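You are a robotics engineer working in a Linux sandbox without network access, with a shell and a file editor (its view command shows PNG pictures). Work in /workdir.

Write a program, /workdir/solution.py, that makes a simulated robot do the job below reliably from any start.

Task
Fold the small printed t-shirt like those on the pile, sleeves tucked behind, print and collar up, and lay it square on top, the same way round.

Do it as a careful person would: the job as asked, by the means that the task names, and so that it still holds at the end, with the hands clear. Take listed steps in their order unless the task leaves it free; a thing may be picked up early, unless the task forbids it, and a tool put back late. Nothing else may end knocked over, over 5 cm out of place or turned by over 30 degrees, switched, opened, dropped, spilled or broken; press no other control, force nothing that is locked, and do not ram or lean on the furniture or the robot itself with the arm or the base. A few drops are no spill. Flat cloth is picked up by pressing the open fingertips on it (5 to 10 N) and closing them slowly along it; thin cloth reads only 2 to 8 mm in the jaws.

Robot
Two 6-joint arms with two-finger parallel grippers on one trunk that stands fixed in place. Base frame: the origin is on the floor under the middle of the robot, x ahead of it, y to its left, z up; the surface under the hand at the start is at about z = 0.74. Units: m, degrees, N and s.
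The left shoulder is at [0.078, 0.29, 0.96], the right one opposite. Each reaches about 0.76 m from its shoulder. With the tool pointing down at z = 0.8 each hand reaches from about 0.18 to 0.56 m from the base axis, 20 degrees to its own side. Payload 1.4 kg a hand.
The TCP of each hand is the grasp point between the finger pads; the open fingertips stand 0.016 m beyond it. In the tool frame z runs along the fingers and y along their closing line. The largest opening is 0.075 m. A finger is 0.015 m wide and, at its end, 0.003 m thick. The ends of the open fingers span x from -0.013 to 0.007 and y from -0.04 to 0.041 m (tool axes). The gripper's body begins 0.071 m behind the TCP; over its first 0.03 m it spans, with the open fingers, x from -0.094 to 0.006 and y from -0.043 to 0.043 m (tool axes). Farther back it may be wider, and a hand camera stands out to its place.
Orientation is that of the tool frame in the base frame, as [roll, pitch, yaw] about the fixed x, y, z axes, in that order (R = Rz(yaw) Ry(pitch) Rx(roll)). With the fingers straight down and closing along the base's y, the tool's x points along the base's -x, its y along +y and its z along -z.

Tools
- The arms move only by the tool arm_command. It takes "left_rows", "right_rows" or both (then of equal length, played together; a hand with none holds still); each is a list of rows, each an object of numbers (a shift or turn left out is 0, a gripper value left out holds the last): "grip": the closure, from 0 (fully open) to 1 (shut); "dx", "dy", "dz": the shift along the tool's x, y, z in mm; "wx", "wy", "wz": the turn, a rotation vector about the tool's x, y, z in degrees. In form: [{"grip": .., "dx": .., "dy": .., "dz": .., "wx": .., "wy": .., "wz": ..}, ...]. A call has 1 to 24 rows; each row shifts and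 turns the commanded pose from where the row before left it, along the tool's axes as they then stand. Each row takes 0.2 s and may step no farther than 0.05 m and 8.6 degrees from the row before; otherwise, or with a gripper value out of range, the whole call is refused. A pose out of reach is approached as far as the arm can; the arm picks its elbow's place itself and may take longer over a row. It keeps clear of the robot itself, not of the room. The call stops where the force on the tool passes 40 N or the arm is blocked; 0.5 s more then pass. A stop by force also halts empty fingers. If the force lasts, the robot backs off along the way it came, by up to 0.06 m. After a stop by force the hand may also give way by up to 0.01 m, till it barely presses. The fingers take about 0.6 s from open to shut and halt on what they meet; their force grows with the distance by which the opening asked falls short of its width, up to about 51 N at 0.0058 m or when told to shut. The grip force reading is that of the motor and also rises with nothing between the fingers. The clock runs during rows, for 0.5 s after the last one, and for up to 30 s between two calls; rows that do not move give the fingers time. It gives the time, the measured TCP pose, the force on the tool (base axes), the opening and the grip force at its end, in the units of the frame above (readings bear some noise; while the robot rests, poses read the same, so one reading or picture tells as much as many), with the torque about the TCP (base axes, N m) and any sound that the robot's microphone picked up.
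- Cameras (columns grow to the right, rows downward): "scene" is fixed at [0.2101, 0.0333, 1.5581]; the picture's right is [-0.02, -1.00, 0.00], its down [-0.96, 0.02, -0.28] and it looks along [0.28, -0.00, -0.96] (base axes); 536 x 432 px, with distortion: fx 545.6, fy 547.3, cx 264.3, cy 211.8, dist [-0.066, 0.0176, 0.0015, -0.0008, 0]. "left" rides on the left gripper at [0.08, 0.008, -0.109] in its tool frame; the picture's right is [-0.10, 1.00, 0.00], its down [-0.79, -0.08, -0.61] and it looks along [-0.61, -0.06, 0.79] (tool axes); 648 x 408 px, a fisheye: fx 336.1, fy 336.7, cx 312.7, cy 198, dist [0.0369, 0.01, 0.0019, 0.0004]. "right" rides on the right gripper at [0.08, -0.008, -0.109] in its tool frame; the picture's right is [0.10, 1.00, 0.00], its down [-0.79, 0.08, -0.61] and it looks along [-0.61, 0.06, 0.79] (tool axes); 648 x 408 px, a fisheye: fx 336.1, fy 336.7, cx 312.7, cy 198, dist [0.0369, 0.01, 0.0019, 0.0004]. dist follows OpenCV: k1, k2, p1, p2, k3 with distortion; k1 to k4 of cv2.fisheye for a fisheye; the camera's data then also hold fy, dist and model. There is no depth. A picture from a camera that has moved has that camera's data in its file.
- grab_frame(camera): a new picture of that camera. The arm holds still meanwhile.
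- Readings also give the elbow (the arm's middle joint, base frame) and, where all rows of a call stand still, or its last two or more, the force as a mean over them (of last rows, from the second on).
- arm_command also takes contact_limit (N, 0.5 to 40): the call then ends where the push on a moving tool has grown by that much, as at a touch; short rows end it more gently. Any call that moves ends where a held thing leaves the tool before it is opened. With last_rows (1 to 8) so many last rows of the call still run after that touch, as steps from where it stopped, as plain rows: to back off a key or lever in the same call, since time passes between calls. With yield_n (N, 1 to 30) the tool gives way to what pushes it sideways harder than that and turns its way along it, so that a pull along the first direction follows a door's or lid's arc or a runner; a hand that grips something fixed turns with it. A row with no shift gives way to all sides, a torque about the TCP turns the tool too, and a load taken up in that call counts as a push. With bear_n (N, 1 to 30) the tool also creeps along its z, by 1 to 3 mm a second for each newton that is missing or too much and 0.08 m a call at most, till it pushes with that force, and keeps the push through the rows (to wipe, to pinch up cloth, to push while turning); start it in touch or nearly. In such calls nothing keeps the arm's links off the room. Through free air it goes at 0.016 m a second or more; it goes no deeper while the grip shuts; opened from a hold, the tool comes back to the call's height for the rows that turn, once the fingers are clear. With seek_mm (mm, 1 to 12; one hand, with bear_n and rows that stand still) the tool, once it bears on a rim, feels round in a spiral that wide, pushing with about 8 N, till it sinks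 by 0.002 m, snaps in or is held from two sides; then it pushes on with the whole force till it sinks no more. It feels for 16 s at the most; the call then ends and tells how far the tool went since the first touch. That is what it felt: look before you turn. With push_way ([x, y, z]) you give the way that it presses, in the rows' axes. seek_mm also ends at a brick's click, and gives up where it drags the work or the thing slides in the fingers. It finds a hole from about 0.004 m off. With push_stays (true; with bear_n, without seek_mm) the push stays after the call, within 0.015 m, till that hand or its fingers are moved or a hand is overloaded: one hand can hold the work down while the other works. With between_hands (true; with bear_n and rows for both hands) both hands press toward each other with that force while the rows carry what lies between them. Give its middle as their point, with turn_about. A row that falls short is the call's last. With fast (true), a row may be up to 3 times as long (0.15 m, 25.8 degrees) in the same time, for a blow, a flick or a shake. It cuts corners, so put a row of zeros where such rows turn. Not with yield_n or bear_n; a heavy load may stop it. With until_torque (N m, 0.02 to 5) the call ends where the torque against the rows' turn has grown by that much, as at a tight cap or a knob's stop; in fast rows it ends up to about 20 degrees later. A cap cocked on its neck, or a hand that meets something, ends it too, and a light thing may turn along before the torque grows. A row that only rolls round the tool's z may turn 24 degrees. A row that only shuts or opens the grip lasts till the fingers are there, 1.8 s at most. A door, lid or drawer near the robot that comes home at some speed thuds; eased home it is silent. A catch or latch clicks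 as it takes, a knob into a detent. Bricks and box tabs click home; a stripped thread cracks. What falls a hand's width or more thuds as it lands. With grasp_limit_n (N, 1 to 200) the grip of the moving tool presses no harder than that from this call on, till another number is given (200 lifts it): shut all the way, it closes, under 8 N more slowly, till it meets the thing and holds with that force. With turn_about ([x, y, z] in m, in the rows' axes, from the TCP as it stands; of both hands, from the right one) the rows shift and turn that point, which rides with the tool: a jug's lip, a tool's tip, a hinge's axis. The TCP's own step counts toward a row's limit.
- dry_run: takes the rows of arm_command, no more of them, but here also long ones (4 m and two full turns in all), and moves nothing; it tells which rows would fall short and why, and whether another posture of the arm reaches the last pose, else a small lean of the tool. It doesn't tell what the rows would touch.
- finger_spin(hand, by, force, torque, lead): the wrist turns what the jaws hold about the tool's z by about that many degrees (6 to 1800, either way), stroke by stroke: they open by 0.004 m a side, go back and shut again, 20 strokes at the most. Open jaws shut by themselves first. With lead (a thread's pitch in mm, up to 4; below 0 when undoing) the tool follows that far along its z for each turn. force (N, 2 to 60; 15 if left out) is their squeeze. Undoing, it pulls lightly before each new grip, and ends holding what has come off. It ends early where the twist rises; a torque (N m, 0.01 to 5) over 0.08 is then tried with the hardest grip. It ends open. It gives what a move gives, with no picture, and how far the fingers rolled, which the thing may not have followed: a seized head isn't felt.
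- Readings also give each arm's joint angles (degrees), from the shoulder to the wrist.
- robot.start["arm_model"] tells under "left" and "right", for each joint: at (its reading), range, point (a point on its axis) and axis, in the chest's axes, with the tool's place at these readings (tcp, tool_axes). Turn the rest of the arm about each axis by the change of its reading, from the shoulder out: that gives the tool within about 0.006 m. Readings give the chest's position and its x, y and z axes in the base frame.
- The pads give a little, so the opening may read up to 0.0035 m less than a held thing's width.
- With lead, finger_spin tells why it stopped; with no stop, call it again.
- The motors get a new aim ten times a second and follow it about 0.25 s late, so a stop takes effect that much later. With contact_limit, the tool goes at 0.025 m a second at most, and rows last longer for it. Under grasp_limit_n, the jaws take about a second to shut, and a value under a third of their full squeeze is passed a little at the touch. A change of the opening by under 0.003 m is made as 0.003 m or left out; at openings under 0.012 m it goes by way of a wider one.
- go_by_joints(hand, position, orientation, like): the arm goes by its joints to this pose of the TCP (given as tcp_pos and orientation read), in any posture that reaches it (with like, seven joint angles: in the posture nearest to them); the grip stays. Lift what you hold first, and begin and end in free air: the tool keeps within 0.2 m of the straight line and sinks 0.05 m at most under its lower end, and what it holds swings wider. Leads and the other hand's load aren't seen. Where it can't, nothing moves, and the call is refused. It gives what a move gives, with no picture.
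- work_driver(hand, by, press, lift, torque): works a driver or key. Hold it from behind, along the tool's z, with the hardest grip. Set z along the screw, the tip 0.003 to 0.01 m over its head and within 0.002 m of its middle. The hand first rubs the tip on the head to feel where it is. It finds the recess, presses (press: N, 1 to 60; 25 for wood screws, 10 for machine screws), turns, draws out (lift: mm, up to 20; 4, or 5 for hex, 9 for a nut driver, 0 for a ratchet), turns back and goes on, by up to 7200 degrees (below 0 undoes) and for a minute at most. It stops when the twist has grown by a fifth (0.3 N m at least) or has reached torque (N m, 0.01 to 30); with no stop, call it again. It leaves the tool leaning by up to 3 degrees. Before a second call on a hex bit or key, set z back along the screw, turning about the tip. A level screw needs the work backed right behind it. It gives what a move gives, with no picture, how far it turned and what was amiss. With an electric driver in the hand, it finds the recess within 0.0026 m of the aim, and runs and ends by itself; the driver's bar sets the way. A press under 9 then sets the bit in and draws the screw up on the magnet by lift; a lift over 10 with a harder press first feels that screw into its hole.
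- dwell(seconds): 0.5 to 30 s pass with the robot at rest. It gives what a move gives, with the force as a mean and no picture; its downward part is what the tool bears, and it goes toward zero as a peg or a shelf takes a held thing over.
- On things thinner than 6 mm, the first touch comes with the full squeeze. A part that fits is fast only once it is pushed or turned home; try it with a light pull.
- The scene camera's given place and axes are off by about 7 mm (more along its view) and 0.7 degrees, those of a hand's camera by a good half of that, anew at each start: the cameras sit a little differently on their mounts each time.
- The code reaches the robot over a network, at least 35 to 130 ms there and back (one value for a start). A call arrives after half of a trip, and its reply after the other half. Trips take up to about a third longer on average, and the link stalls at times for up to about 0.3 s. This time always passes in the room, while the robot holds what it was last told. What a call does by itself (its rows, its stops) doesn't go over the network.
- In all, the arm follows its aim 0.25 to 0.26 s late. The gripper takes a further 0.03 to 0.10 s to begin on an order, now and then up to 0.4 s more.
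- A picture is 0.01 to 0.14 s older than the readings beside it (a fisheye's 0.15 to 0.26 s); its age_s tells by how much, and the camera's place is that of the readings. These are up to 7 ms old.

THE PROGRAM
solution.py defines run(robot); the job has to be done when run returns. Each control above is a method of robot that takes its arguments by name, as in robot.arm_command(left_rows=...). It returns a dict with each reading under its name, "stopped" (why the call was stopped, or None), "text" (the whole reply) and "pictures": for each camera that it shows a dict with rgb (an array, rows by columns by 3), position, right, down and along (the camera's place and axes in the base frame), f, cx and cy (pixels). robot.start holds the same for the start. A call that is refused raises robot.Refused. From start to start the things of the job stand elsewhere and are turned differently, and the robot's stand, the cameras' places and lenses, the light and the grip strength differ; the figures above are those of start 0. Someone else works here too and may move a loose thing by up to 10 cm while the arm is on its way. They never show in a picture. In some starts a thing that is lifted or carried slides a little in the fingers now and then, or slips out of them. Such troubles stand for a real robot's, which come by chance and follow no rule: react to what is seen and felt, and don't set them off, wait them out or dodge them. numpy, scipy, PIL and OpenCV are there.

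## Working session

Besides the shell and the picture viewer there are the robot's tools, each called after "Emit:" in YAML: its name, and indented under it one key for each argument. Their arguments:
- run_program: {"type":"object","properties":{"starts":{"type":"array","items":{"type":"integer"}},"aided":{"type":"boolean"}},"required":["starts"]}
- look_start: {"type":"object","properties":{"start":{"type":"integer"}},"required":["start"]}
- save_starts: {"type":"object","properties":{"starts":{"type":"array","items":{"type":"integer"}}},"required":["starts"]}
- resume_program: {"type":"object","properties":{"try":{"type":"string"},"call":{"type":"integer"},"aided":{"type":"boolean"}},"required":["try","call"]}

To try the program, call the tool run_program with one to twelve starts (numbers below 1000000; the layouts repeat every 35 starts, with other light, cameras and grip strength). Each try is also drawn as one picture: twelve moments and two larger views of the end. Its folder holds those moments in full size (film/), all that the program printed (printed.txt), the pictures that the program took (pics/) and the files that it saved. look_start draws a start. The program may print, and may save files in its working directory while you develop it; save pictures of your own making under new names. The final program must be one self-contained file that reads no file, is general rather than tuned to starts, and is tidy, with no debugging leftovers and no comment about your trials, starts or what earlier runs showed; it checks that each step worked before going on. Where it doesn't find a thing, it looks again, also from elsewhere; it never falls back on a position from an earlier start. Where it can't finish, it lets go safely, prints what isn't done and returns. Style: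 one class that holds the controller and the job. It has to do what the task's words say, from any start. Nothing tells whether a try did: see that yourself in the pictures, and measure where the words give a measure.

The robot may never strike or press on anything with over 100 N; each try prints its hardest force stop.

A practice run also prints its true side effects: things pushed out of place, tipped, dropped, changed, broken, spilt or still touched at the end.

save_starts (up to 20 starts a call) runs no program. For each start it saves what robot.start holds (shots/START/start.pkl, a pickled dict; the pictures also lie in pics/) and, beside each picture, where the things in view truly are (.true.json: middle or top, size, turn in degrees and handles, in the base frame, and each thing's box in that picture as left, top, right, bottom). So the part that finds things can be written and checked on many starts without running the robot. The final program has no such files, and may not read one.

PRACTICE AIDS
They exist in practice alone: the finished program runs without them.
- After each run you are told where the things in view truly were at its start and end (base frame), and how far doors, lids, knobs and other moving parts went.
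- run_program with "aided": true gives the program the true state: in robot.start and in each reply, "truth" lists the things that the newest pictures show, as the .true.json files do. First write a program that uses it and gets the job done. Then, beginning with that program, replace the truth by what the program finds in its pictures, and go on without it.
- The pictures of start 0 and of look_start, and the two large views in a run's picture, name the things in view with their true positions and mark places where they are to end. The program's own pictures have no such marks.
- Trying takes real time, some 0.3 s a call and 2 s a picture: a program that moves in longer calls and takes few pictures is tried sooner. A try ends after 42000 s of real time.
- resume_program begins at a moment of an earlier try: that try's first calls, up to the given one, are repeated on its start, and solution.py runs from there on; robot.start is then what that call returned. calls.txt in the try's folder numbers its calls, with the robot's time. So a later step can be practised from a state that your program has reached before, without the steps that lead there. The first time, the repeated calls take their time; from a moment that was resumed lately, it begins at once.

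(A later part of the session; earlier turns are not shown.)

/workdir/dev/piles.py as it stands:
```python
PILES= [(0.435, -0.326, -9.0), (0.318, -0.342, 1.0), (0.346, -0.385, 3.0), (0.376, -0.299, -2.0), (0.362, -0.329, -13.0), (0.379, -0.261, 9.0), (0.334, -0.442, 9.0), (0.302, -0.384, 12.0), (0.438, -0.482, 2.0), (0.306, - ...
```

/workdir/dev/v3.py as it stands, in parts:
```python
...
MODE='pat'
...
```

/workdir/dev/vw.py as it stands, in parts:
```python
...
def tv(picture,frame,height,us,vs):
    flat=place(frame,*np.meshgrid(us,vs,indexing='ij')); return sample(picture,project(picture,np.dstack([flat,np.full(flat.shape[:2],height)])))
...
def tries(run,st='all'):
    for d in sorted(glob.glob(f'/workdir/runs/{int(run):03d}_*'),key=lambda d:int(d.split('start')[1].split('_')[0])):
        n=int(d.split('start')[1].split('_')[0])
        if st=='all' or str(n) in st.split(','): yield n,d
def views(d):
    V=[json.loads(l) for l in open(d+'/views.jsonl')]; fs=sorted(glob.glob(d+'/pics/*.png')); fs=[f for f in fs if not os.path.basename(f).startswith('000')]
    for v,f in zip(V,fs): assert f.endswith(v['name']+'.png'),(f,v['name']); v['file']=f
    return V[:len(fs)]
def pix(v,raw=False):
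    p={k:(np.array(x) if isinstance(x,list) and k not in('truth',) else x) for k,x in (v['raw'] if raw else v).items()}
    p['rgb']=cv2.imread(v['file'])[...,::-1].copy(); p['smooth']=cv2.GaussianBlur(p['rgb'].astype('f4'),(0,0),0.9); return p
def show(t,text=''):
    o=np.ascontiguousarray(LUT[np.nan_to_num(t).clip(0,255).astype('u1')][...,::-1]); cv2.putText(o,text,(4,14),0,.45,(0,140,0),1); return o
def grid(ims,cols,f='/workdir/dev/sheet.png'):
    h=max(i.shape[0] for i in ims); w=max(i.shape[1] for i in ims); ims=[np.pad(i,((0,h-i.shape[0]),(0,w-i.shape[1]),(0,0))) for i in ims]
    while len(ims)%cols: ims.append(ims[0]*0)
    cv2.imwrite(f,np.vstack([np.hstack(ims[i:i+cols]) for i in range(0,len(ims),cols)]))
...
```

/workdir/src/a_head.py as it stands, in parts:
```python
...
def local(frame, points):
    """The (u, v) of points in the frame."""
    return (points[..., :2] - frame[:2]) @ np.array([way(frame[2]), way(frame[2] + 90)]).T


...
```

Emit:
run_program:
  starts: [579,580,592,585,534,531,574,570,576,583,571,590]
  aided: true

```text
start 579: the program ran to its end; ended at 334 s after 165 calls; force stops 0; side effects: none; picture: runs/037_start579/film.png
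truly, at the start (base frame, m): small printed t-shirt middle [0.522, -0.001, 0.742], its own corners (two of the hem, then the upper outer ends) [[0.3, 0.178, 0.742], [0.282, -0.155, 0.742], [0.623, -0.26, 0.743], [0.651, 0.244, 0.743]], the middle of its top edge [0.725, -0.013, 0.742], 100% lying open; folded printed t-shirt middle [0.371, -0.412, 0.792], turned -107.0 degrees; folded printed t-shirt middle [0.371, -0.423, 0.771], turned -106.0 degrees; folded printed t-shirt middle [0.378, -0.417, 0.75], turned -108.0 degrees
truly, at the end (base frame, m): small printed t-shirt middle [0.371, -0.409, 0.816], its own corners (two of the hem, then the upper outer ends) [[0.444, -0.425, 0.809], [0.435, -0.473, 0.807], [0.407, -0.391, 0.814], [0.438, -0.459, 0.808]], the middle of its top edge [0.48, -0.455, 0.804], 28% lying open; folded printed t-shirt middle [0.376, -0.414, 0.792], turned -107.0 degrees; folded printed t-shirt middle [0.378, -0.418, 0.771], turned -107.0 degrees; folded printed t-shirt middle [0.381, -0.418, 0.75], turned -107.0 degrees; banded t-shirt roll middle [0.472, -0.648, 0.76], turned -89.0 degrees
truly, parts that move: brown carton left bottom flap turns from 90 (shut) to 0 (open) degrees: 0 at the start, 0 to 0 on the way, 0 at the end; brown carton front bottom flap turns from 90 (shut) to 0 (open) degrees: 0 at the start, 0 to 0 on the way, 0 at the end; brown carton left wall turns from 90 (shut) to 0 (open) degrees: 2 at the start, 2 to 2 on the way, 2 at the end
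The shirt lies folded on the pile.

start 580: the program ran to its end; ended at 338 s after 167 calls; force stops 0; side effects: none; picture: runs/037_start580/film.png
truly, at the start (base frame, m): small printed t-shirt middle [0.506, -0.032, 0.742], its own corners (two of the hem, then the upper outer ends) [[0.286, 0.149, 0.742], [0.264, -0.183, 0.742], [0.604, -0.292, 0.743], [0.637, 0.212, 0.743]], the middle of its top edge [0.709, -0.046, 0.742], 100% lying open; folded printed t-shirt middle [0.437, -0.429, 0.792], turned -94.0 degrees; folded printed t-shirt middle [0.44, -0.438, 0.771], turned -93.0 degrees; folded printed t-shirt middle [0.446, -0.434, 0.75], turned -95.0 degrees
truly, at the end (base frame, m): small printed t-shirt middle [0.432, -0.432, 0.814], its own corners (two of the hem, then the upper outer ends) [[0.521, -0.368, 0.807], [0.494, -0.481, 0.81], [0.495, -0.438, 0.803], [0.463, -0.434, 0.814]], the middle of its top edge [0.551, -0.451, 0.797], 30% lying open; folded printed t-shirt middle [0.434, -0.429, 0.792], turned -96.0 degrees; folded printed t-shirt middle [0.438, -0.435, 0.771], turned -96.0 degrees; folded printed t-shirt middle [0.442, -0.433, 0.75], turned -95.0 degrees; banded t-shirt roll middle [0.472, -0.648, 0.76], turned -89.0 degrees
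truly, parts that move: brown carton left bottom flap turns from 90 (shut) to 0 (open) degrees: 0 at the start, 0 to 0 on the way, 0 at the end; brown carton left wall turns from 90 (shut) to 0 (open) degrees: 2 at the start, 2 to 2 on the way, 2 at the end; brown carton front bottom flap turns from 90 (shut) to 0 (open) degrees: 0 at the start, 0 to 0 on the way, 0 at the end; brown carton left top flap turns from 90 (shut) to 0 (open) degrees: 0 at the start, 0 to 0 on the way, 0 at the end; brown carton front top flap turns from 90 (shut) to 0 (open) degrees: 0 at the start, 0 to 0 on the way, 0 at the end
The shirt lies folded on the pile.

start 592: the program ran to its end; ended at 245 s after 133 calls; force stops 0; side effects: none; picture: runs/037_start592/film.png
truly, at the start (base frame, m): small printed t-shirt middle [0.476, 0.024, 0.742], its own corners (two of the hem, then the upper outer ends) [[0.251, 0.199, 0.742], [0.239, -0.134, 0.742], [0.582, -0.232, 0.743], [0.6, 0.272, 0.743]], the middle of its top edge [0.679, 0.017, 0.742], 100% lying open; folded printed t-shirt middle [0.306, -0.345, 0.792], turned -87.0 degrees; folded printed t-shirt middle [0.312, -0.348, 0.771], turned -85.0 degrees; folded printed t-shirt middle [0.318, -0.344, 0.75], turned -88.0 degrees
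truly, at the end (base frame, m): small printed t-shirt middle [0.3, -0.346, 0.815], its own corners (two of the hem, then the upper outer ends) [[0.38, -0.33, 0.813], [0.379, -0.424, 0.808], [0.347, -0.34, 0.813], [0.363, -0.346, 0.808]], the middle of its top edge [0.416, -0.336, 0.804], 30% lying open; folded printed t-shirt middle [0.306, -0.345, 0.792], turned -87.0 degrees; folded printed t-shirt middle [0.312, -0.348, 0.771], turned -85.0 degrees; folded printed t-shirt middle [0.318, -0.344, 0.75], turned -88.0 degrees; banded t-shirt roll middle [0.422, -0.598, 0.76], turned -89.0 degrees
truly, parts that move: brown carton left bottom flap turns from 90 (shut) to 0 (open) degrees: 0 at the start, 0 to 0 on the way, 0 at the end; brown carton left wall turns from 90 (shut) to 0 (open) degrees: 2 at the start, 2 to 2 on the way, 2 at the end; brown carton front bottom flap turns from 90 (shut) to 0 (open) degrees: 0 at the start, 0 to 0 on the way, 0 at the end
The shirt lies folded on the pile.

start 585: the program ran to its end; ended at 333 s after 175 calls; force stops 0; side effects: none; picture: runs/037_start585/film.png
truly, at the start (base frame, m): small printed t-shirt middle [0.533, -0.033, 0.742], its own corners (two of the hem, then the upper outer ends) [[0.304, 0.136, 0.742], [0.3, -0.197, 0.742], [0.644, -0.287, 0.743], [0.651, 0.218, 0.743]], the middle of its top edge [0.736, -0.036, 0.742], 100% lying open; folded printed t-shirt middle [0.362, -0.406, 0.792], turned -92.0 degrees; folded printed t-shirt middle [0.366, -0.414, 0.771], turned -91.0 degrees; folded printed t-shirt middle [0.371, -0.41, 0.75], turned -94.0 degrees
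truly, at the end (base frame, m): small printed t-shirt middle [0.347, -0.416, 0.814], its own corners (two of the hem, then the upper outer ends) [[0.455, -0.412, 0.806], [0.424, -0.477, 0.81], [0.413, -0.418, 0.811], [0.365, -0.416, 0.82]], the middle of its top edge [0.455, -0.404, 0.816], 28% lying open; folded printed t-shirt middle [0.361, -0.413, 0.792], turned -94.0 degrees; folded printed t-shirt middle [0.366, -0.416, 0.771], turned -91.0 degrees; folded printed t-shirt middle [0.37, -0.417, 0.75], turned -93.0 degrees; banded t-shirt roll middle [0.472, -0.648, 0.76], turned -89.0 degrees
truly, parts that move: brown carton left bottom flap turns from 90 (shut) to 0 (open) degrees: 0 at the start, 0 to 0 on the way, 0 at the end; brown carton front bottom flap turns from 90 (shut) to 0 (open) degrees: 0 at the start, 0 to 0 on the way, 0 at the end; brown carton left wall turns from 90 (shut) to 0 (open) degrees: 2 at the start, 2 to 2 on the way, 2 at the end; brown carton left top flap turns from 90 (shut) to 0 (open) degrees: 0 at the start, 0 to 0 on the way, 0 at the end
The shirt lies folded on the pile.

start 534: the program ran to its end; ended at 249 s after 127 calls; force stops 0; side effects: none; picture: runs/037_start534/film.png
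truly, at the start (base frame, m): small printed t-shirt middle [0.441, 0.107, 0.742], its own corners (two of the hem, then the upper outer ends) [[0.22, 0.287, 0.742], [0.2, -0.046, 0.742], [0.541, -0.152, 0.743], [0.571, 0.352, 0.743]], the middle of its top edge [0.644, 0.095, 0.742], 100% lying open; folded printed t-shirt middle [0.306, -0.301, 0.792], turned -87.0 degrees; folded printed t-shirt middle [0.313, -0.304, 0.771], turned -85.0 degrees; folded printed t-shirt middle [0.318, -0.3, 0.75], turned -88.0 degrees
truly, at the end (base frame, m): small printed t-shirt middle [0.297, -0.299, 0.815], its own corners (two of the hem, then the upper outer ends) [[0.378, -0.264, 0.812], [0.394, -0.349, 0.81], [0.341, -0.338, 0.811], [0.36, -0.268, 0.811]], the middle of its top edge [0.411, -0.303, 0.804], 28% lying open; folded printed t-shirt middle [0.306, -0.301, 0.792], turned -87.0 degrees; folded printed t-shirt middle [0.313, -0.304, 0.771], turned -85.0 degrees; folded printed t-shirt middle [0.318, -0.3, 0.75], turned -88.0 degrees; banded t-shirt roll middle [0.422, -0.548, 0.76], turned -89.0 degrees; brown carton left bottom flap middle [0.43, -0.73, 0.748], turned to 0.0 degrees (shut 90.0, open 0.0)
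truly, parts that move: brown carton left bottom flap turns from 90 (shut) to 0 (open) degrees: 0 at the start, 0 to 0 on the way, 0 at the end; brown carton front bottom flap turns from 90 (shut) to 0 (open) degrees: 0 at the start, 0 to 0 on the way, 0 at the end; brown carton left wall turns from 90 (shut) to 0 (open) degrees: 2 at the start, 2 to 2 on the way, 2 at the end
The shirt lies folded on the pile.

start 531: the program ran to its end; ended at 304 s after 159 calls; force stops 0; side effects: none; picture: runs/037_start531/film.png
truly, at the start (base frame, m): small printed t-shirt middle [0.481, 0.003, 0.742], its own corners (two of the hem, then the upper outer ends) [[0.251, 0.171, 0.742], [0.248, -0.162, 0.742], [0.594, -0.25, 0.743], [0.598, 0.254, 0.743]], the middle of its top edge [0.684, 0.002, 0.742], 100% lying open; folded printed t-shirt middle [0.334, -0.442, 0.792], turned -81.0 degrees; folded printed t-shirt middle [0.34, -0.443, 0.771], turned -80.0 degrees; folded printed t-shirt middle [0.345, -0.436, 0.75], turned -83.0 degrees
truly, at the end (base frame, m): small printed t-shirt middle [0.317, -0.442, 0.815], its own corners (two of the hem, then the upper outer ends) [[0.397, -0.414, 0.807], [0.41, -0.51, 0.81], [0.367, -0.471, 0.811], [0.394, -0.403, 0.809]], the middle of its top edge [0.435, -0.428, 0.804], 29% lying open; folded printed t-shirt middle [0.336, -0.441, 0.792], turned -81.0 degrees; folded printed t-shirt middle [0.341, -0.439, 0.771], turned -79.0 degrees; folded printed t-shirt middle [0.346, -0.439, 0.75], turned -81.0 degrees; banded t-shirt roll middle [0.422, -0.648, 0.76], turned -89.0 degrees
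truly, parts that move: brown carton left bottom flap turns from 90 (shut) to 0 (open) degrees: 0 at the start, 0 to 0 on the way, 0 at the end; brown carton front bottom flap turns from 90 (shut) to 0 (open) degrees: 0 at the start, 0 to 0 on the way, 0 at the end; brown carton left wall turns from 90 (shut) to 0 (open) degrees: 2 at the start, 2 to 2 on the way, 2 at the end; brown carton left top flap turns from 90 (shut) to 0 (open) degrees: 0 at the start, 0 to 0 on the way, 0 at the end; brown carton front top flap turns from 90 (shut) to 0 (open) degrees: 0 at the start, 0 to 0 on the way, 0 at the end
The shirt lies folded on the pile.

start 574: the program ran to its end; ended at 329 s after 167 calls; force stops 0; side effects: none; picture: runs/037_start574/film.png
truly, at the start (base frame, m): small printed t-shirt middle [0.53, -0.073, 0.742], its own corners (two of the hem, then the upper outer ends) [[0.309, 0.107, 0.742], [0.289, -0.226, 0.742], [0.63, -0.332, 0.743], [0.659, 0.172, 0.743]], the middle of its top edge [0.733, -0.085, 0.742], 100% lying open; folded printed t-shirt middle [0.423, -0.48, 0.792], turned -86.0 degrees; folded printed t-shirt middle [0.43, -0.483, 0.771], turned -85.0 degrees; folded printed t-shirt middle [0.435, -0.478, 0.75], turned -87.0 degrees
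truly, at the end (base frame, m): small printed t-shirt middle [0.415, -0.478, 0.816], its own corners (two of the hem, then the upper outer ends) [[0.496, -0.417, 0.807], [0.511, -0.511, 0.81], [0.464, -0.437, 0.815], [0.474, -0.476, 0.817]], the middle of its top edge [0.53, -0.463, 0.804], 29% lying open; folded printed t-shirt middle [0.422, -0.478, 0.792], turned -86.0 degrees; folded printed t-shirt middle [0.429, -0.476, 0.771], turned -86.0 degrees; folded printed t-shirt middle [0.433, -0.474, 0.75], turned -85.0 degrees; banded t-shirt roll middle [0.472, -0.698, 0.76], turned -89.0 degrees
truly, parts that move: brown carton left bottom flap turns from 90 (shut) to 0 (open) degrees: 0 at the start, 0 to 0 on the way, 0 at the end; brown carton left wall turns from 90 (shut) to 0 (open) degrees: 2 at the start, 2 to 2 on the way, 2 at the end; brown carton front bottom flap turns from 90 (shut) to 0 (open) degrees: 0 at the start, 0 to 0 on the way, 0 at the end; brown carton left top flap turns from 90 (shut) to 0 (open) degrees: 0 at the start, 0 to 0 on the way, 0 at the end; brown carton front top flap turns from 90 (shut) to 0 (open) degrees: 0 at the start, 0 to 0 on the way, 0 at the end
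The shirt lies folded on the pile.

start 570: the program ran to its end; ended at 336 s after 172 calls; force stops 0; side effects: none; picture: runs/037_start570/film.png
truly, at the start (base frame, m): small printed t-shirt middle [0.488, -0.069, 0.742], its own corners (two of the hem, then the upper outer ends) [[0.28, 0.127, 0.742], [0.237, -0.204, 0.742], [0.569, -0.334, 0.743], [0.634, 0.166, 0.743]], the middle of its top edge [0.689, -0.095, 0.742], 100% lying open; folded printed t-shirt middle [0.35, -0.481, 0.792], turned -94.0 degrees; folded printed t-shirt middle [0.354, -0.49, 0.771], turned -93.0 degrees; folded printed t-shirt middle [0.359, -0.487, 0.75], turned -96.0 degrees
truly, at the end (base frame, m): small printed t-shirt middle [0.338, -0.488, 0.814], its own corners (two of the hem, then the upper outer ends) [[0.441, -0.449, 0.81], [0.418, -0.508, 0.814], [0.399, -0.502, 0.818], [0.385, -0.486, 0.816]], the middle of its top edge [0.452, -0.499, 0.804], 30% lying open; folded printed t-shirt middle [0.353, -0.486, 0.792], turned -95.0 degrees; folded printed t-shirt middle [0.356, -0.491, 0.771], turned -95.0 degrees; folded printed t-shirt middle [0.358, -0.491, 0.75], turned -95.0 degrees; banded t-shirt roll middle [0.472, -0.698, 0.76], turned -89.0 degrees
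truly, parts that move: brown carton left bottom flap turns from 90 (shut) to 0 (open) degrees: 0 at the start, 0 to 0 on the way, 0 at the end; brown carton front bottom flap turns from 90 (shut) to 0 (open) degrees: 0 at the start, 0 to 0 on the way, 0 at the end; brown carton left wall turns from 90 (shut) to 0 (open) degrees: 2 at the start, 2 to 2 on the way, 2 at the end; brown carton left top flap turns from 90 (shut) to 0 (open) degrees: 0 at the start, 0 to 0 on the way, 0 at the end
The shirt lies folded on the pile.

start 576: the program ran to its end; ended at 324 s after 164 calls; force stops 0; side effects: none; picture: runs/037_start576/film.png
truly, at the start (base frame, m): small printed t-shirt middle [0.503, 0.042, 0.742], its own corners (two of the hem, then the upper outer ends) [[0.263, 0.196, 0.742], [0.28, -0.137, 0.742], [0.63, -0.205, 0.743], [0.605, 0.299, 0.743]], the middle of its top edge [0.706, 0.052, 0.742], 100% lying open; folded printed t-shirt middle [0.351, -0.365, 0.792], turned -99.0 degrees; folded printed t-shirt middle [0.353, -0.378, 0.771], turned -98.0 degrees; folded printed t-shirt middle [0.359, -0.374, 0.75], turned -101.0 degrees
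truly, at the end (base frame, m): small printed t-shirt middle [0.347, -0.361, 0.816], its own corners (two of the hem, then the upper outer ends) [[0.408, -0.342, 0.81], [0.415, -0.455, 0.81], [0.362, -0.397, 0.817], [0.413, -0.369, 0.803]], the middle of its top edge [0.459, -0.395, 0.804], 29% lying open; folded printed t-shirt middle [0.354, -0.365, 0.792], turned -102.0 degrees; folded printed t-shirt middle [0.356, -0.377, 0.771], turned -100.0 degrees; folded printed t-shirt middle [0.361, -0.377, 0.75], turned -102.0 degrees; banded t-shirt roll middle [0.422, -0.598, 0.76], turned -89.0 degrees
truly, parts that move: brown carton left bottom flap turns from 90 (shut) to 0 (open) degrees: 0 at the start, 0 to 0 on the way, 0 at the end; brown carton front bottom flap turns from 90 (shut) to 0 (open) degrees: 0 at the start, 0 to 0 on the way, 0 at the end; brown carton left wall turns from 90 (shut) to 0 (open) degrees: 2 at the start, 2 to 2 on the way, 2 at the end; brown carton left top flap turns from 90 (shut) to 0 (open) degrees: 0 at the start, 0 to 0 on the way, 0 at the end; brown carton front top flap turns from 90 (shut) to 0 (open) degrees: 0 at the start, 0 to 0 on the way, 0 at the end
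The shirt lies folded on the pile.

start 583: the program ran to its end; ended at 316 s after 158 calls; force stops 0; side effects: none; picture: runs/037_start583/film.png
truly, at the start (base frame, m): small printed t-shirt middle [0.451, -0.035, 0.742], its own corners (two of the hem, then the upper outer ends) [[0.23, 0.145, 0.742], [0.21, -0.187, 0.742], [0.55, -0.294, 0.743], [0.581, 0.209, 0.743]], the middle of its top edge [0.654, -0.048, 0.742], 100% lying open; folded printed t-shirt middle [0.327, -0.398, 0.792], turned -98.0 degrees; folded printed t-shirt middle [0.33, -0.41, 0.771], turned -97.0 degrees; folded printed t-shirt middle [0.336, -0.407, 0.75], turned -99.0 degrees
truly, at the end (base frame, m): small printed t-shirt middle [0.314, -0.392, 0.815], its own corners (two of the hem, then the upper outer ends) [[0.391, -0.363, 0.809], [0.38, -0.408, 0.812], [0.374, -0.402, 0.809], [0.342, -0.397, 0.814]], the middle of its top edge [0.436, -0.41, 0.806], 29% lying open; folded printed t-shirt middle [0.329, -0.396, 0.792], turned -99.0 degrees; folded printed t-shirt middle [0.331, -0.408, 0.771], turned -97.0 degrees; folded printed t-shirt middle [0.336, -0.41, 0.75], turned -98.0 degrees; banded t-shirt roll middle [0.422, -0.648, 0.76], turned -89.0 degrees
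truly, parts that move: brown carton left bottom flap turns from 90 (shut) to 0 (open) degrees: 0 at the start, 0 to 0 on the way, 0 at the end; brown carton front bottom flap turns from 90 (shut) to 0 (open) degrees: 0 at the start, 0 to 0 on the way, 0 at the end; brown carton left wall turns from 90 (shut) to 0 (open) degrees: 2 at the start, 2 to 2 on the way, 2 at the end; brown carton left top flap turns from 90 (shut) to 0 (open) degrees: 0 at the start, 0 to 0 on the way, 0 at the end
The shirt lies folded on the pile.

start 571: the program ran to its end; ended at 321 s after 164 calls; force stops 0; side effects: none; picture: runs/037_start571/film.png
truly, at the start (base frame, m): small printed t-shirt middle [0.451, -0.037, 0.742], its own corners (two of the hem, then the upper outer ends) [[0.232, 0.145, 0.742], [0.209, -0.187, 0.742], [0.548, -0.297, 0.743], [0.583, 0.206, 0.743]], the middle of its top edge [0.653, -0.052, 0.742], 100% lying open; folded printed t-shirt middle [0.34, -0.43, 0.792], turned -92.0 degrees; folded printed t-shirt middle [0.343, -0.438, 0.771], turned -91.0 degrees; folded printed t-shirt middle [0.349, -0.434, 0.75], turned -94.0 degrees
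truly, at the end (base frame, m): small printed t-shirt middle [0.324, -0.427, 0.816], its own corners (two of the hem, then the upper outer ends) [[0.39, -0.331, 0.777], [0.38, -0.471, 0.81], [0.4, -0.423, 0.808], [0.388, -0.456, 0.808]], the middle of its top edge [0.436, -0.421, 0.805], 29% lying open; folded printed t-shirt middle [0.338, -0.431, 0.792], turned -95.0 degrees; folded printed t-shirt middle [0.342, -0.435, 0.771], turned -93.0 degrees; folded printed t-shirt middle [0.346, -0.435, 0.75], turned -93.0 degrees; banded t-shirt roll middle [0.422, -0.648, 0.76], turned -89.0 degrees
truly, parts that move: brown carton left bottom flap turns from 90 (shut) to 0 (open) degrees: 0 at the start, 0 to 0 on the way, 0 at the end; brown carton front bottom flap turns from 90 (shut) to 0 (open) degrees: 0 at the start, 0 to 0 on the way, 0 at the end; brown carton left wall turns from 90 (shut) to 0 (open) degrees: 2 at the start, 2 to 2 on the way, 2 at the end; brown carton left top flap turns from 90 (shut) to 0 (open) degrees: 0 at the start, 0 to 0 on the way, 0 at the end; brown carton front top flap turns from 90 (shut) to 0 (open) degrees: 0 at the start, 0 to 0 on the way, 0 at the end
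The shirt lies folded on the pile.

start 590: the program ran to its end; ended at 269 s after 144 calls; force stops 0; side effects: none; picture: runs/037_start590/film.png
truly, at the start (base frame, m): small printed t-shirt middle [0.438, 0.022, 0.742], its own corners (two of the hem, then the upper outer ends) [[0.231, 0.218, 0.742], [0.186, -0.112, 0.742], [0.518, -0.243, 0.743], [0.586, 0.257, 0.743]], the middle of its top edge [0.639, -0.005, 0.742], 100% lying open; folded printed t-shirt middle [0.374, -0.389, 0.792], turned -79.0 degrees; folded printed t-shirt middle [0.38, -0.39, 0.771], turned -78.0 degrees; folded printed t-shirt middle [0.384, -0.382, 0.75], turned -81.0 degrees
truly, at the end (base frame, m): small printed t-shirt middle [0.363, -0.386, 0.815], its own corners (two of the hem, then the upper outer ends) [[0.43, -0.342, 0.807], [0.456, -0.444, 0.806], [0.388, -0.38, 0.807], [0.453, -0.373, 0.803]], the middle of its top edge [0.478, -0.367, 0.804], 29% lying open; folded printed t-shirt middle [0.374, -0.389, 0.792], turned -79.0 degrees; folded printed t-shirt middle [0.38, -0.39, 0.771], turned -78.0 degrees; folded printed t-shirt middle [0.384, -0.382, 0.75], turned -81.0 degrees; banded t-shirt roll middle [0.422, -0.598, 0.76], turned -89.0 degrees
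truly, parts that move: brown carton left bottom flap turns from 90 (shut) to 0 (open) degrees: 0 at the start, 0 to 0 on the way, 0 at the end; brown carton left wall turns from 90 (shut) to 0 (open) degrees: 2 at the start, 2 to 2 on the way, 2 at the end; brown carton front bottom flap turns from 90 (shut) to 0 (open) degrees: 0 at the start, 0 to 0 on the way, 0 at the end; brown carton left top flap turns from 90 (shut) to 0 (open) degrees: 0 at the start, 0 to 0 on the way, 0 at the end; brown carton front top flap turns from 90 (shut) to 0 (open) degrees: 0 at the start, 0 to 0 on the way, 0 at the end
The shirt lies folded on the pile.
```

```bash
cd /workdir && cat > dev/ev2.py <<'EOF'
# ev2.py run [starts]: each look at the top with its truth; mosaics of first, all strokes and last
exec(open('/workdir/dev/vw.py').read())
ims=[]; MODE=sys.argv[3] if len(sys.argv)>3 else 'ends'
for n,d in tries(*sys.argv[1:3]):
    V=[v for v in views(d)]; k0=max(i for i,v in enumerate(V) if v['tag']=='cloth_near'); V=V[k0+1:]
    ins=[eval(x) for x in re.findall(r'>> inspect (\[.*?\])',open(d+'/log.txt').read())]; row=[]
    for k in range(0,len(V),3):
        G=V[k:k+3]; T=[t for v in G for t in v['truth']]; t=[x for x in T if x['name'].startswith('small')][-1]; P=[x for x in T if x['name'].startswith('folded') and x['centre'][2]>0.785][-1]
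        F=np.r_[P['centre'][:2],P['yaw']+90]; L=lambda p:np.round(1000*local(F,np.array(p))).astype(int).tolist()
        print(n,k//3,'off %4d'%(1000*ins[k//3][4]),'top',round(1000*(t['top_z']-0.802)),'mid',L(t['centre']),'neck',L(t['neck']),round(1000*(t['neck'][2]-0.802)),'corners',sorted(L(t['corners'])),'hem',L(t['own_corners'][:2]),[round(1000*(c[2]-0.802)) for c in t['own_corners'][:2]])
        W=[tv(pix(v),F,0.815,np.arange(0.15,-0.14,-0.001),np.arange(0.13,-0.13,-0.001)) for v in G]; m=W[2]
        for o in W[1],W[0]: m=np.where(np.isnan(m),o,m)
        o=show(m,f'{n} {k//3}'); cv2.rectangle(o,(130-94,150-114),(130+94,150+114),(0,200,0),1); row.append(o)
    ims+=[row[0],row[-1]] if MODE=='ends' else (row+[row[0]*0]*7)[:7]
grid(ims,6 if MODE=='ends' else 7)
EOF
python3 dev/ev2.py 37 all
```

```text
531 0 off   -3 top 43 mid [-19, 1] neck [95, -7] 2 corners [[-125, -73], [-101, 93], [71, -101], [96, 89]] hem [[61, 15], [61, -81]] [6, 9]
531 1 off    6 top 42 mid [-19, 3] neck [97, 0] 2 corners [[-124, -74], [-102, 93], [68, -103], [90, 98]] hem [[61, 18], [62, -79]] [4, 7]
531 2 off    5 top 42 mid [-18, 1] neck [96, -2] 2 corners [[-125, -73], [-102, 93], [67, -104], [93, 96]] hem [[61, 18], [62, -79]] [4, 7]
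531 3 off    7 top 33 mid [-18, 1] neck [99, -3] 2 corners [[-128, -75], [-102, 94], [67, -106], [96, 96]] hem [[65, 17], [62, -80]] [5, 8]
531 4 off    7 top 33 mid [-18, 1] neck [99, -3] 2 corners [[-128, -75], [-102, 94], [67, -106], [96, 96]] hem [[65, 17], [62, -80]] [5, 8]
531 5 off   14 top 33 mid [-19, 2] neck [100, -3] 2 corners [[-127, -75], [-105, 94], [68, -105], [95, 97]] hem [[64, 17], [62, -80]] [5, 8]
534 0 off    0 top 41 mid [-12, 5] neck [93, -1] 2 corners [[-109, 90], [-103, -77], [91, -82], [93, 104]] hem [[73, 32], [82, -42]] [13, 11]
534 1 off   -8 top 39 mid [-9, 0] neck [103, -10] 2 corners [[-103, 86], [-97, -82], [92, -99], [99, 98]] hem [[73, 32], [86, -54]] [11, 9]
534 2 off   -1 top 39 mid [-8, 2] neck [107, -7] 2 corners [[-103, 86], [-102, -77], [92, -94], [99, 104]] hem [[74, 33], [86, -52]] [11, 8]
534 3 off   -2 top 33 mid [-9, 2] neck [105, -7] 2 corners [[-107, 90], [-106, -80], [91, -96], [99, 102]] hem [[74, 33], [85, -53]] [10, 8]
570 0 off    6 top 43 mid [-14, 0] neck [94, 5] 2 corners [[-102, -92], [-101, 86], [78, -103], [78, 98]] hem [[76, 46], [66, -12]] [23, 21]
570 1 off    0 top 42 mid [-13, -2] neck [101, -3] 2 corners [[-111, -83], [-99, 86], [78, -106], [82, 93]] hem [[80, 45], [67, -13]] [15, 15]
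570 2 off    0 top 42 mid [-13, -2] neck [102, -3] 2 corners [[-111, -83], [-98, 86], [78, -106], [82, 93]] hem [[81, 45], [67, -13]] [15, 15]
570 3 off    0 top 36 mid [-14, -2] neck [100, -2] 2 corners [[-116, -83], [-106, 87], [78, -106], [81, 94]] hem [[84, 47], [67, -14]] [8, 12]
570 4 off    0 top 36 mid [-14, -2] neck [100, -2] 2 corners [[-116, -83], [-106, 87], [78, -106], [81, 94]] hem [[84, 47], [67, -14]] [8, 12]
570 5 off   -2 top 36 mid [-15, -3] neck [100, -4] 2 corners [[-117, -85], [-106, 85], [80, 92], [82, -101]] hem [[84, 45], [67, -16]] [8, 12]
571 0 off   32 top 43 mid [-15, 9] neck [89, 37] 3 corners [[-106, 86], [-105, -84], [58, 128], [91, -76]] hem [[42, 104], [48, -27]] [-17, 10]
571 1 off    7 top 43 mid [-13, 2] neck [97, 14] 3 corners [[-106, -84], [-104, 79], [72, 113], [93, -93]] hem [[46, 102], [44, -38]] [-17, 7]
571 2 off    6 top 43 mid [-13, 2] neck [97, 13] 3 corners [[-106, -84], [-104, 78], [72, 112], [93, -94]] hem [[46, 102], [44, -38]] [-17, 8]
571 3 off   12 top 34 mid [-14, 3] neck [97, 19] 2 corners [[-111, 78], [-109, -85], [66, 118], [90, -98]] hem [[45, 101], [46, -37]] [-23, 8]
571 4 off   12 top 34 mid [-14, 3] neck [97, 19] 2 corners [[-111, 78], [-109, -85], [66, 118], [90, -98]] hem [[45, 101], [46, -37]] [-23, 8]
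571 5 off   15 top 34 mid [-14, 3] neck [97, 19] 3 corners [[-112, 78], [-109, -86], [69, 111], [90, -99]] hem [[43, 104], [45, -36]] [-25, 8]
574 0 off    0 top 42 mid [-8, 2] neck [104, 5] 2 corners [[-106, -80], [-98, 76], [87, 99], [103, -92]] hem [[76, 48], [84, -36]] [10, 10]
574 1 off    2 top 41 mid [-7, 3] neck [108, 8] 2 corners [[-105, -79], [-100, 77], [87, 102], [104, -89]] hem [[78, 53], [84, -35]] [5, 9]
574 2 off    1 top 40 mid [-5, 2] neck [111, 6] 2 corners [[-102, -82], [-98, 75], [88, 101], [109, -93]] hem [[78, 52], [88, -36]] [5, 8]
574 3 off    3 top 34 mid [-7, 1] neck [109, 6] 2 corners [[-106, 73], [-99, -90], [86, 103], [103, -99]] hem [[79, 55], [86, -39]] [5, 8]
574 4 off    5 top 34 mid [-7, 1] neck [109, 6] 2 corners [[-106, 73], [-99, -90], [86, 103], [103, -99]] hem [[79, 55], [86, -39]] [5, 8]
574 5 off   12 top 34 mid [-7, 0] neck [109, 7] 2 corners [[-107, 73], [-100, -91], [83, 103], [103, -98]] hem [[78, 56], [86, -39]] [5, 8]
576 0 off    6 top 44 mid [-11, 3] neck [101, 2] 2 corners [[-105, -73], [-102, 83], [89, -85], [99, 97]] hem [[45, 27], [79, -62]] [11, 10]
576 1 off   -8 top 43 mid [-8, -1] neck [107, -12] 2 corners [[-106, -74], [-89, 88], [88, -98], [108, 83]] hem [[46, 27], [77, -77]] [11, 8]
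576 2 off   -6 top 42 mid [-8, 0] neck [109, -10] 2 corners [[-105, -74], [-90, 89], [88, -97], [109, 86]] hem [[45, 28], [77, -77]] [11, 8]
576 3 off   -4 top 36 mid [-8, 1] neck [109, -10] 2 corners [[-107, -77], [-102, 85], [89, -96], [110, 88]] hem [[49, 32], [77, -77]] [8, 8]
576 4 off   -4 top 36 mid [-8, 1] neck [109, -10] 2 corners [[-107, -77], [-102, 85], [89, -96], [110, 88]] hem [[49, 32], [77, -77]] [8, 8]
576 5 off    0 top 36 mid [-8, 2] neck [109, -8] 2 corners [[-106, -77], [-102, 86], [91, -94], [110, 91]] hem [[48, 34], [78, -75]] [8, 8]
579 0 off    5 top 46 mid [-9, 5] neck [104, -1] 6 corners [[-100, -80], [-100, 86], [90, -88], [103, 96]] hem [[67, 7], [72, -33]] [13, 11]
579 1 off   -9 top 45 mid [-7, 1] neck [110, -13] 2 corners [[-100, -81], [-94, 83], [88, -102], [111, 84]] hem [[66, 4], [72, -38]] [8, 5]
579 2 off   -4 top 45 mid [-5, 4] neck [111, -7] 2 corners [[-96, -81], [-94, 85], [92, -95], [110, 94]] hem [[67, 9], [74, -37]] [7, 5]
579 3 off   -8 top 37 mid [-5, 4] neck [111, -8] 2 corners [[-101, -84], [-98, 86], [93, -96], [104, 98]] hem [[69, 9], [75, -39]] [7, 5]
579 4 off   -7 top 37 mid [-5, 4] neck [111, -8] 2 corners [[-101, -84], [-98, 86], [93, -96], [104, 98]] hem [[69, 9], [75, -39]] [7, 5]
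579 5 off   -5 top 37 mid [-6, 3] neck [111, -9] 2 corners [[-101, -84], [-99, 87], [92, -96], [103, 98]] hem [[68, 9], [74, -39]] [7, 5]
580 0 off   28 top 51 mid [-6, 8] neck [96, 31] 2 corners [[-102, 71], [-84, -84], [92, 85], [110, -81]] hem [[75, 68], [59, -14]] [4, 11]
580 1 off   -9 top 44 mid [-3, -5] neck [112, -7] 6 corners [[-100, 72], [-92, -85], [100, 72], [105, -105]] hem [[78, 67], [61, -47]] [5, 8]
580 2 off   -4 top 43 mid [-1, -2] neck [118, -5] -3 corners [[-101, 73], [-90, -85], [108, -102], [109, 73]] hem [[78, 72], [64, -43]] [4, 8]
580 3 off   -9 top 36 mid [-1, -2] neck [119, -6] -3 corners [[-104, 74], [-94, -84], [110, -103], [110, 72]] hem [[79, 72], [66, -42]] [5, 8]
580 4 off   -8 top 36 mid [-1, -2] neck [119, -6] -3 corners [[-104, 74], [-94, -84], [110, -103], [110, 72]] hem [[79, 72], [66, -42]] [5, 8]
580 5 off   -7 top 36 mid [-2, -3] neck [119, -10] -5 corners [[-104, 75], [-96, -82], [108, -106], [111, 69]] hem [[80, 70], [65, -45]] [5, 8]
583 0 off   12 top 47 mid [-17, 7] neck [101, 21] 9 corners [[-113, 75], [-107, -78], [84, 103], [111, -63]] hem [[50, 42], [50, 7]] [14, 26]
583 1 off   -7 top 47 mid [-14, 1] neck [107, 0] 4 corners [[-108, -78], [-105, 79], [87, 94], [108, -91]] hem [[53, 41], [52, -2]] [11, 13]
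583 2 off   -5 top 45 mid [-14, 2] neck [109, 1] 2 corners [[-108, -78], [-105, 79], [87, 98], [108, -90]] hem [[52, 41], [52, -2]] [8, 13]
583 3 off   -3 top 37 mid [-15, 2] neck [108, 2] 4 corners [[-110, -81], [-110, 81], [86, 99], [110, -88]] hem [[56, 42], [52, -4]] [7, 10]
583 4 off   -3 top 37 mid [-15, 2] neck [108, 2] 4 corners [[-110, -81], [-110, 81], [86, 99], [110, -88]] hem [[56, 42], [52, -4]] [7, 10]
583 5 off    3 top 37 mid [-15, 2] neck [108, 3] 4 corners [[-110, 81], [-109, -82], [85, 100], [110, -88]] hem [[56, 42], [52, -4]] [7, 10]
585 0 off   29 top 50 mid [-15, 4] neck [79, 24] 22 corners [[-103, -85], [-100, 87], [44, 115], [96, -71]] hem [[90, 13], [68, -29]] [5, 19]
585 1 off    2 top 45 mid [-14, -5] neck [92, 12] 14 corners [[-107, -85], [-92, 82], [83, -111], [96, 62]] hem [[93, 6], [65, -60]] [5, 8]
585 2 off    3 top 45 mid [-14, -5] neck [92, 11] 13 corners [[-107, -85], [-91, 82], [87, -108], [97, 62]] hem [[93, 6], [65, -61]] [5, 7]
585 3 off    7 top 32 mid [-15, -3] neck [93, 16] 14 corners [[-110, -86], [-101, 86], [85, -109], [97, 66]] hem [[93, 9], [67, -60]] [4, 8]
585 4 off    8 top 32 mid [-15, -3] neck [93, 16] 14 corners [[-110, -86], [-101, 86], [85, -109], [97, 66]] hem [[93, 9], [67, -60]] [4, 8]
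585 5 off    5 top 31 mid [-14, -4] neck [93, 16] 14 corners [[-108, -87], [-101, 86], [86, -109], [99, 67]] hem [[94, 8], [67, -59]] [4, 8]
590 0 off  -14 top 43 mid [-12, -1] neck [98, -14] 2 corners [[-113, -70], [-106, 74], [85, -94], [99, 90]] hem [[60, 23], [69, -60]] [4, 7]
590 1 off   18 top 45 mid [-9, 8] neck [107, 11] 2 corners [[-107, 75], [-100, -75], [93, -77], [96, 109]] hem [[63, 37], [70, -58]] [4, 4]
590 2 off   10 top 44 mid [-8, 5] neck [109, 0] 2 corners [[-106, 75], [-102, -77], [92, -88], [100, 99]] hem [[64, 35], [68, -67]] [4, 4]
590 3 off   11 top 44 mid [-8, 5] neck [109, -1] 2 corners [[-106, 75], [-103, -77], [92, -89], [99, 98]] hem [[64, 35], [68, -69]] [4, 4]
590 4 off    7 top 34 mid [-10, 5] neck [106, 2] 2 corners [[-107, -78], [-106, 77], [90, 109], [91, -88]] hem [[64, 35], [70, -70]] [5, 4]
592 0 off    1 top 44 mid [-8, 0] neck [105, 4] 8 corners [[-103, -85], [-102, 88], [91, -93], [94, 103]] hem [[72, 8], [65, -74]] [23, 13]
592 1 off   -5 top 41 mid [-6, -3] neck [109, 0] 2 corners [[-104, 80], [-103, -86], [89, 107], [97, -98]] hem [[73, 8], [68, -82]] [16, 7]
592 2 off   -3 top 40 mid [-6, -2] neck [110, 2] 2 corners [[-105, 80], [-102, -86], [90, 108], [93, -103]] hem [[73, 9], [68, -82]] [12, 7]
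592 3 off   -4 top 36 mid [-6, -1] neck [110, 3] 2 corners [[-104, -89], [-97, 89], [91, 110], [94, -103]] hem [[75, 11], [69, -83]] [11, 6]
```

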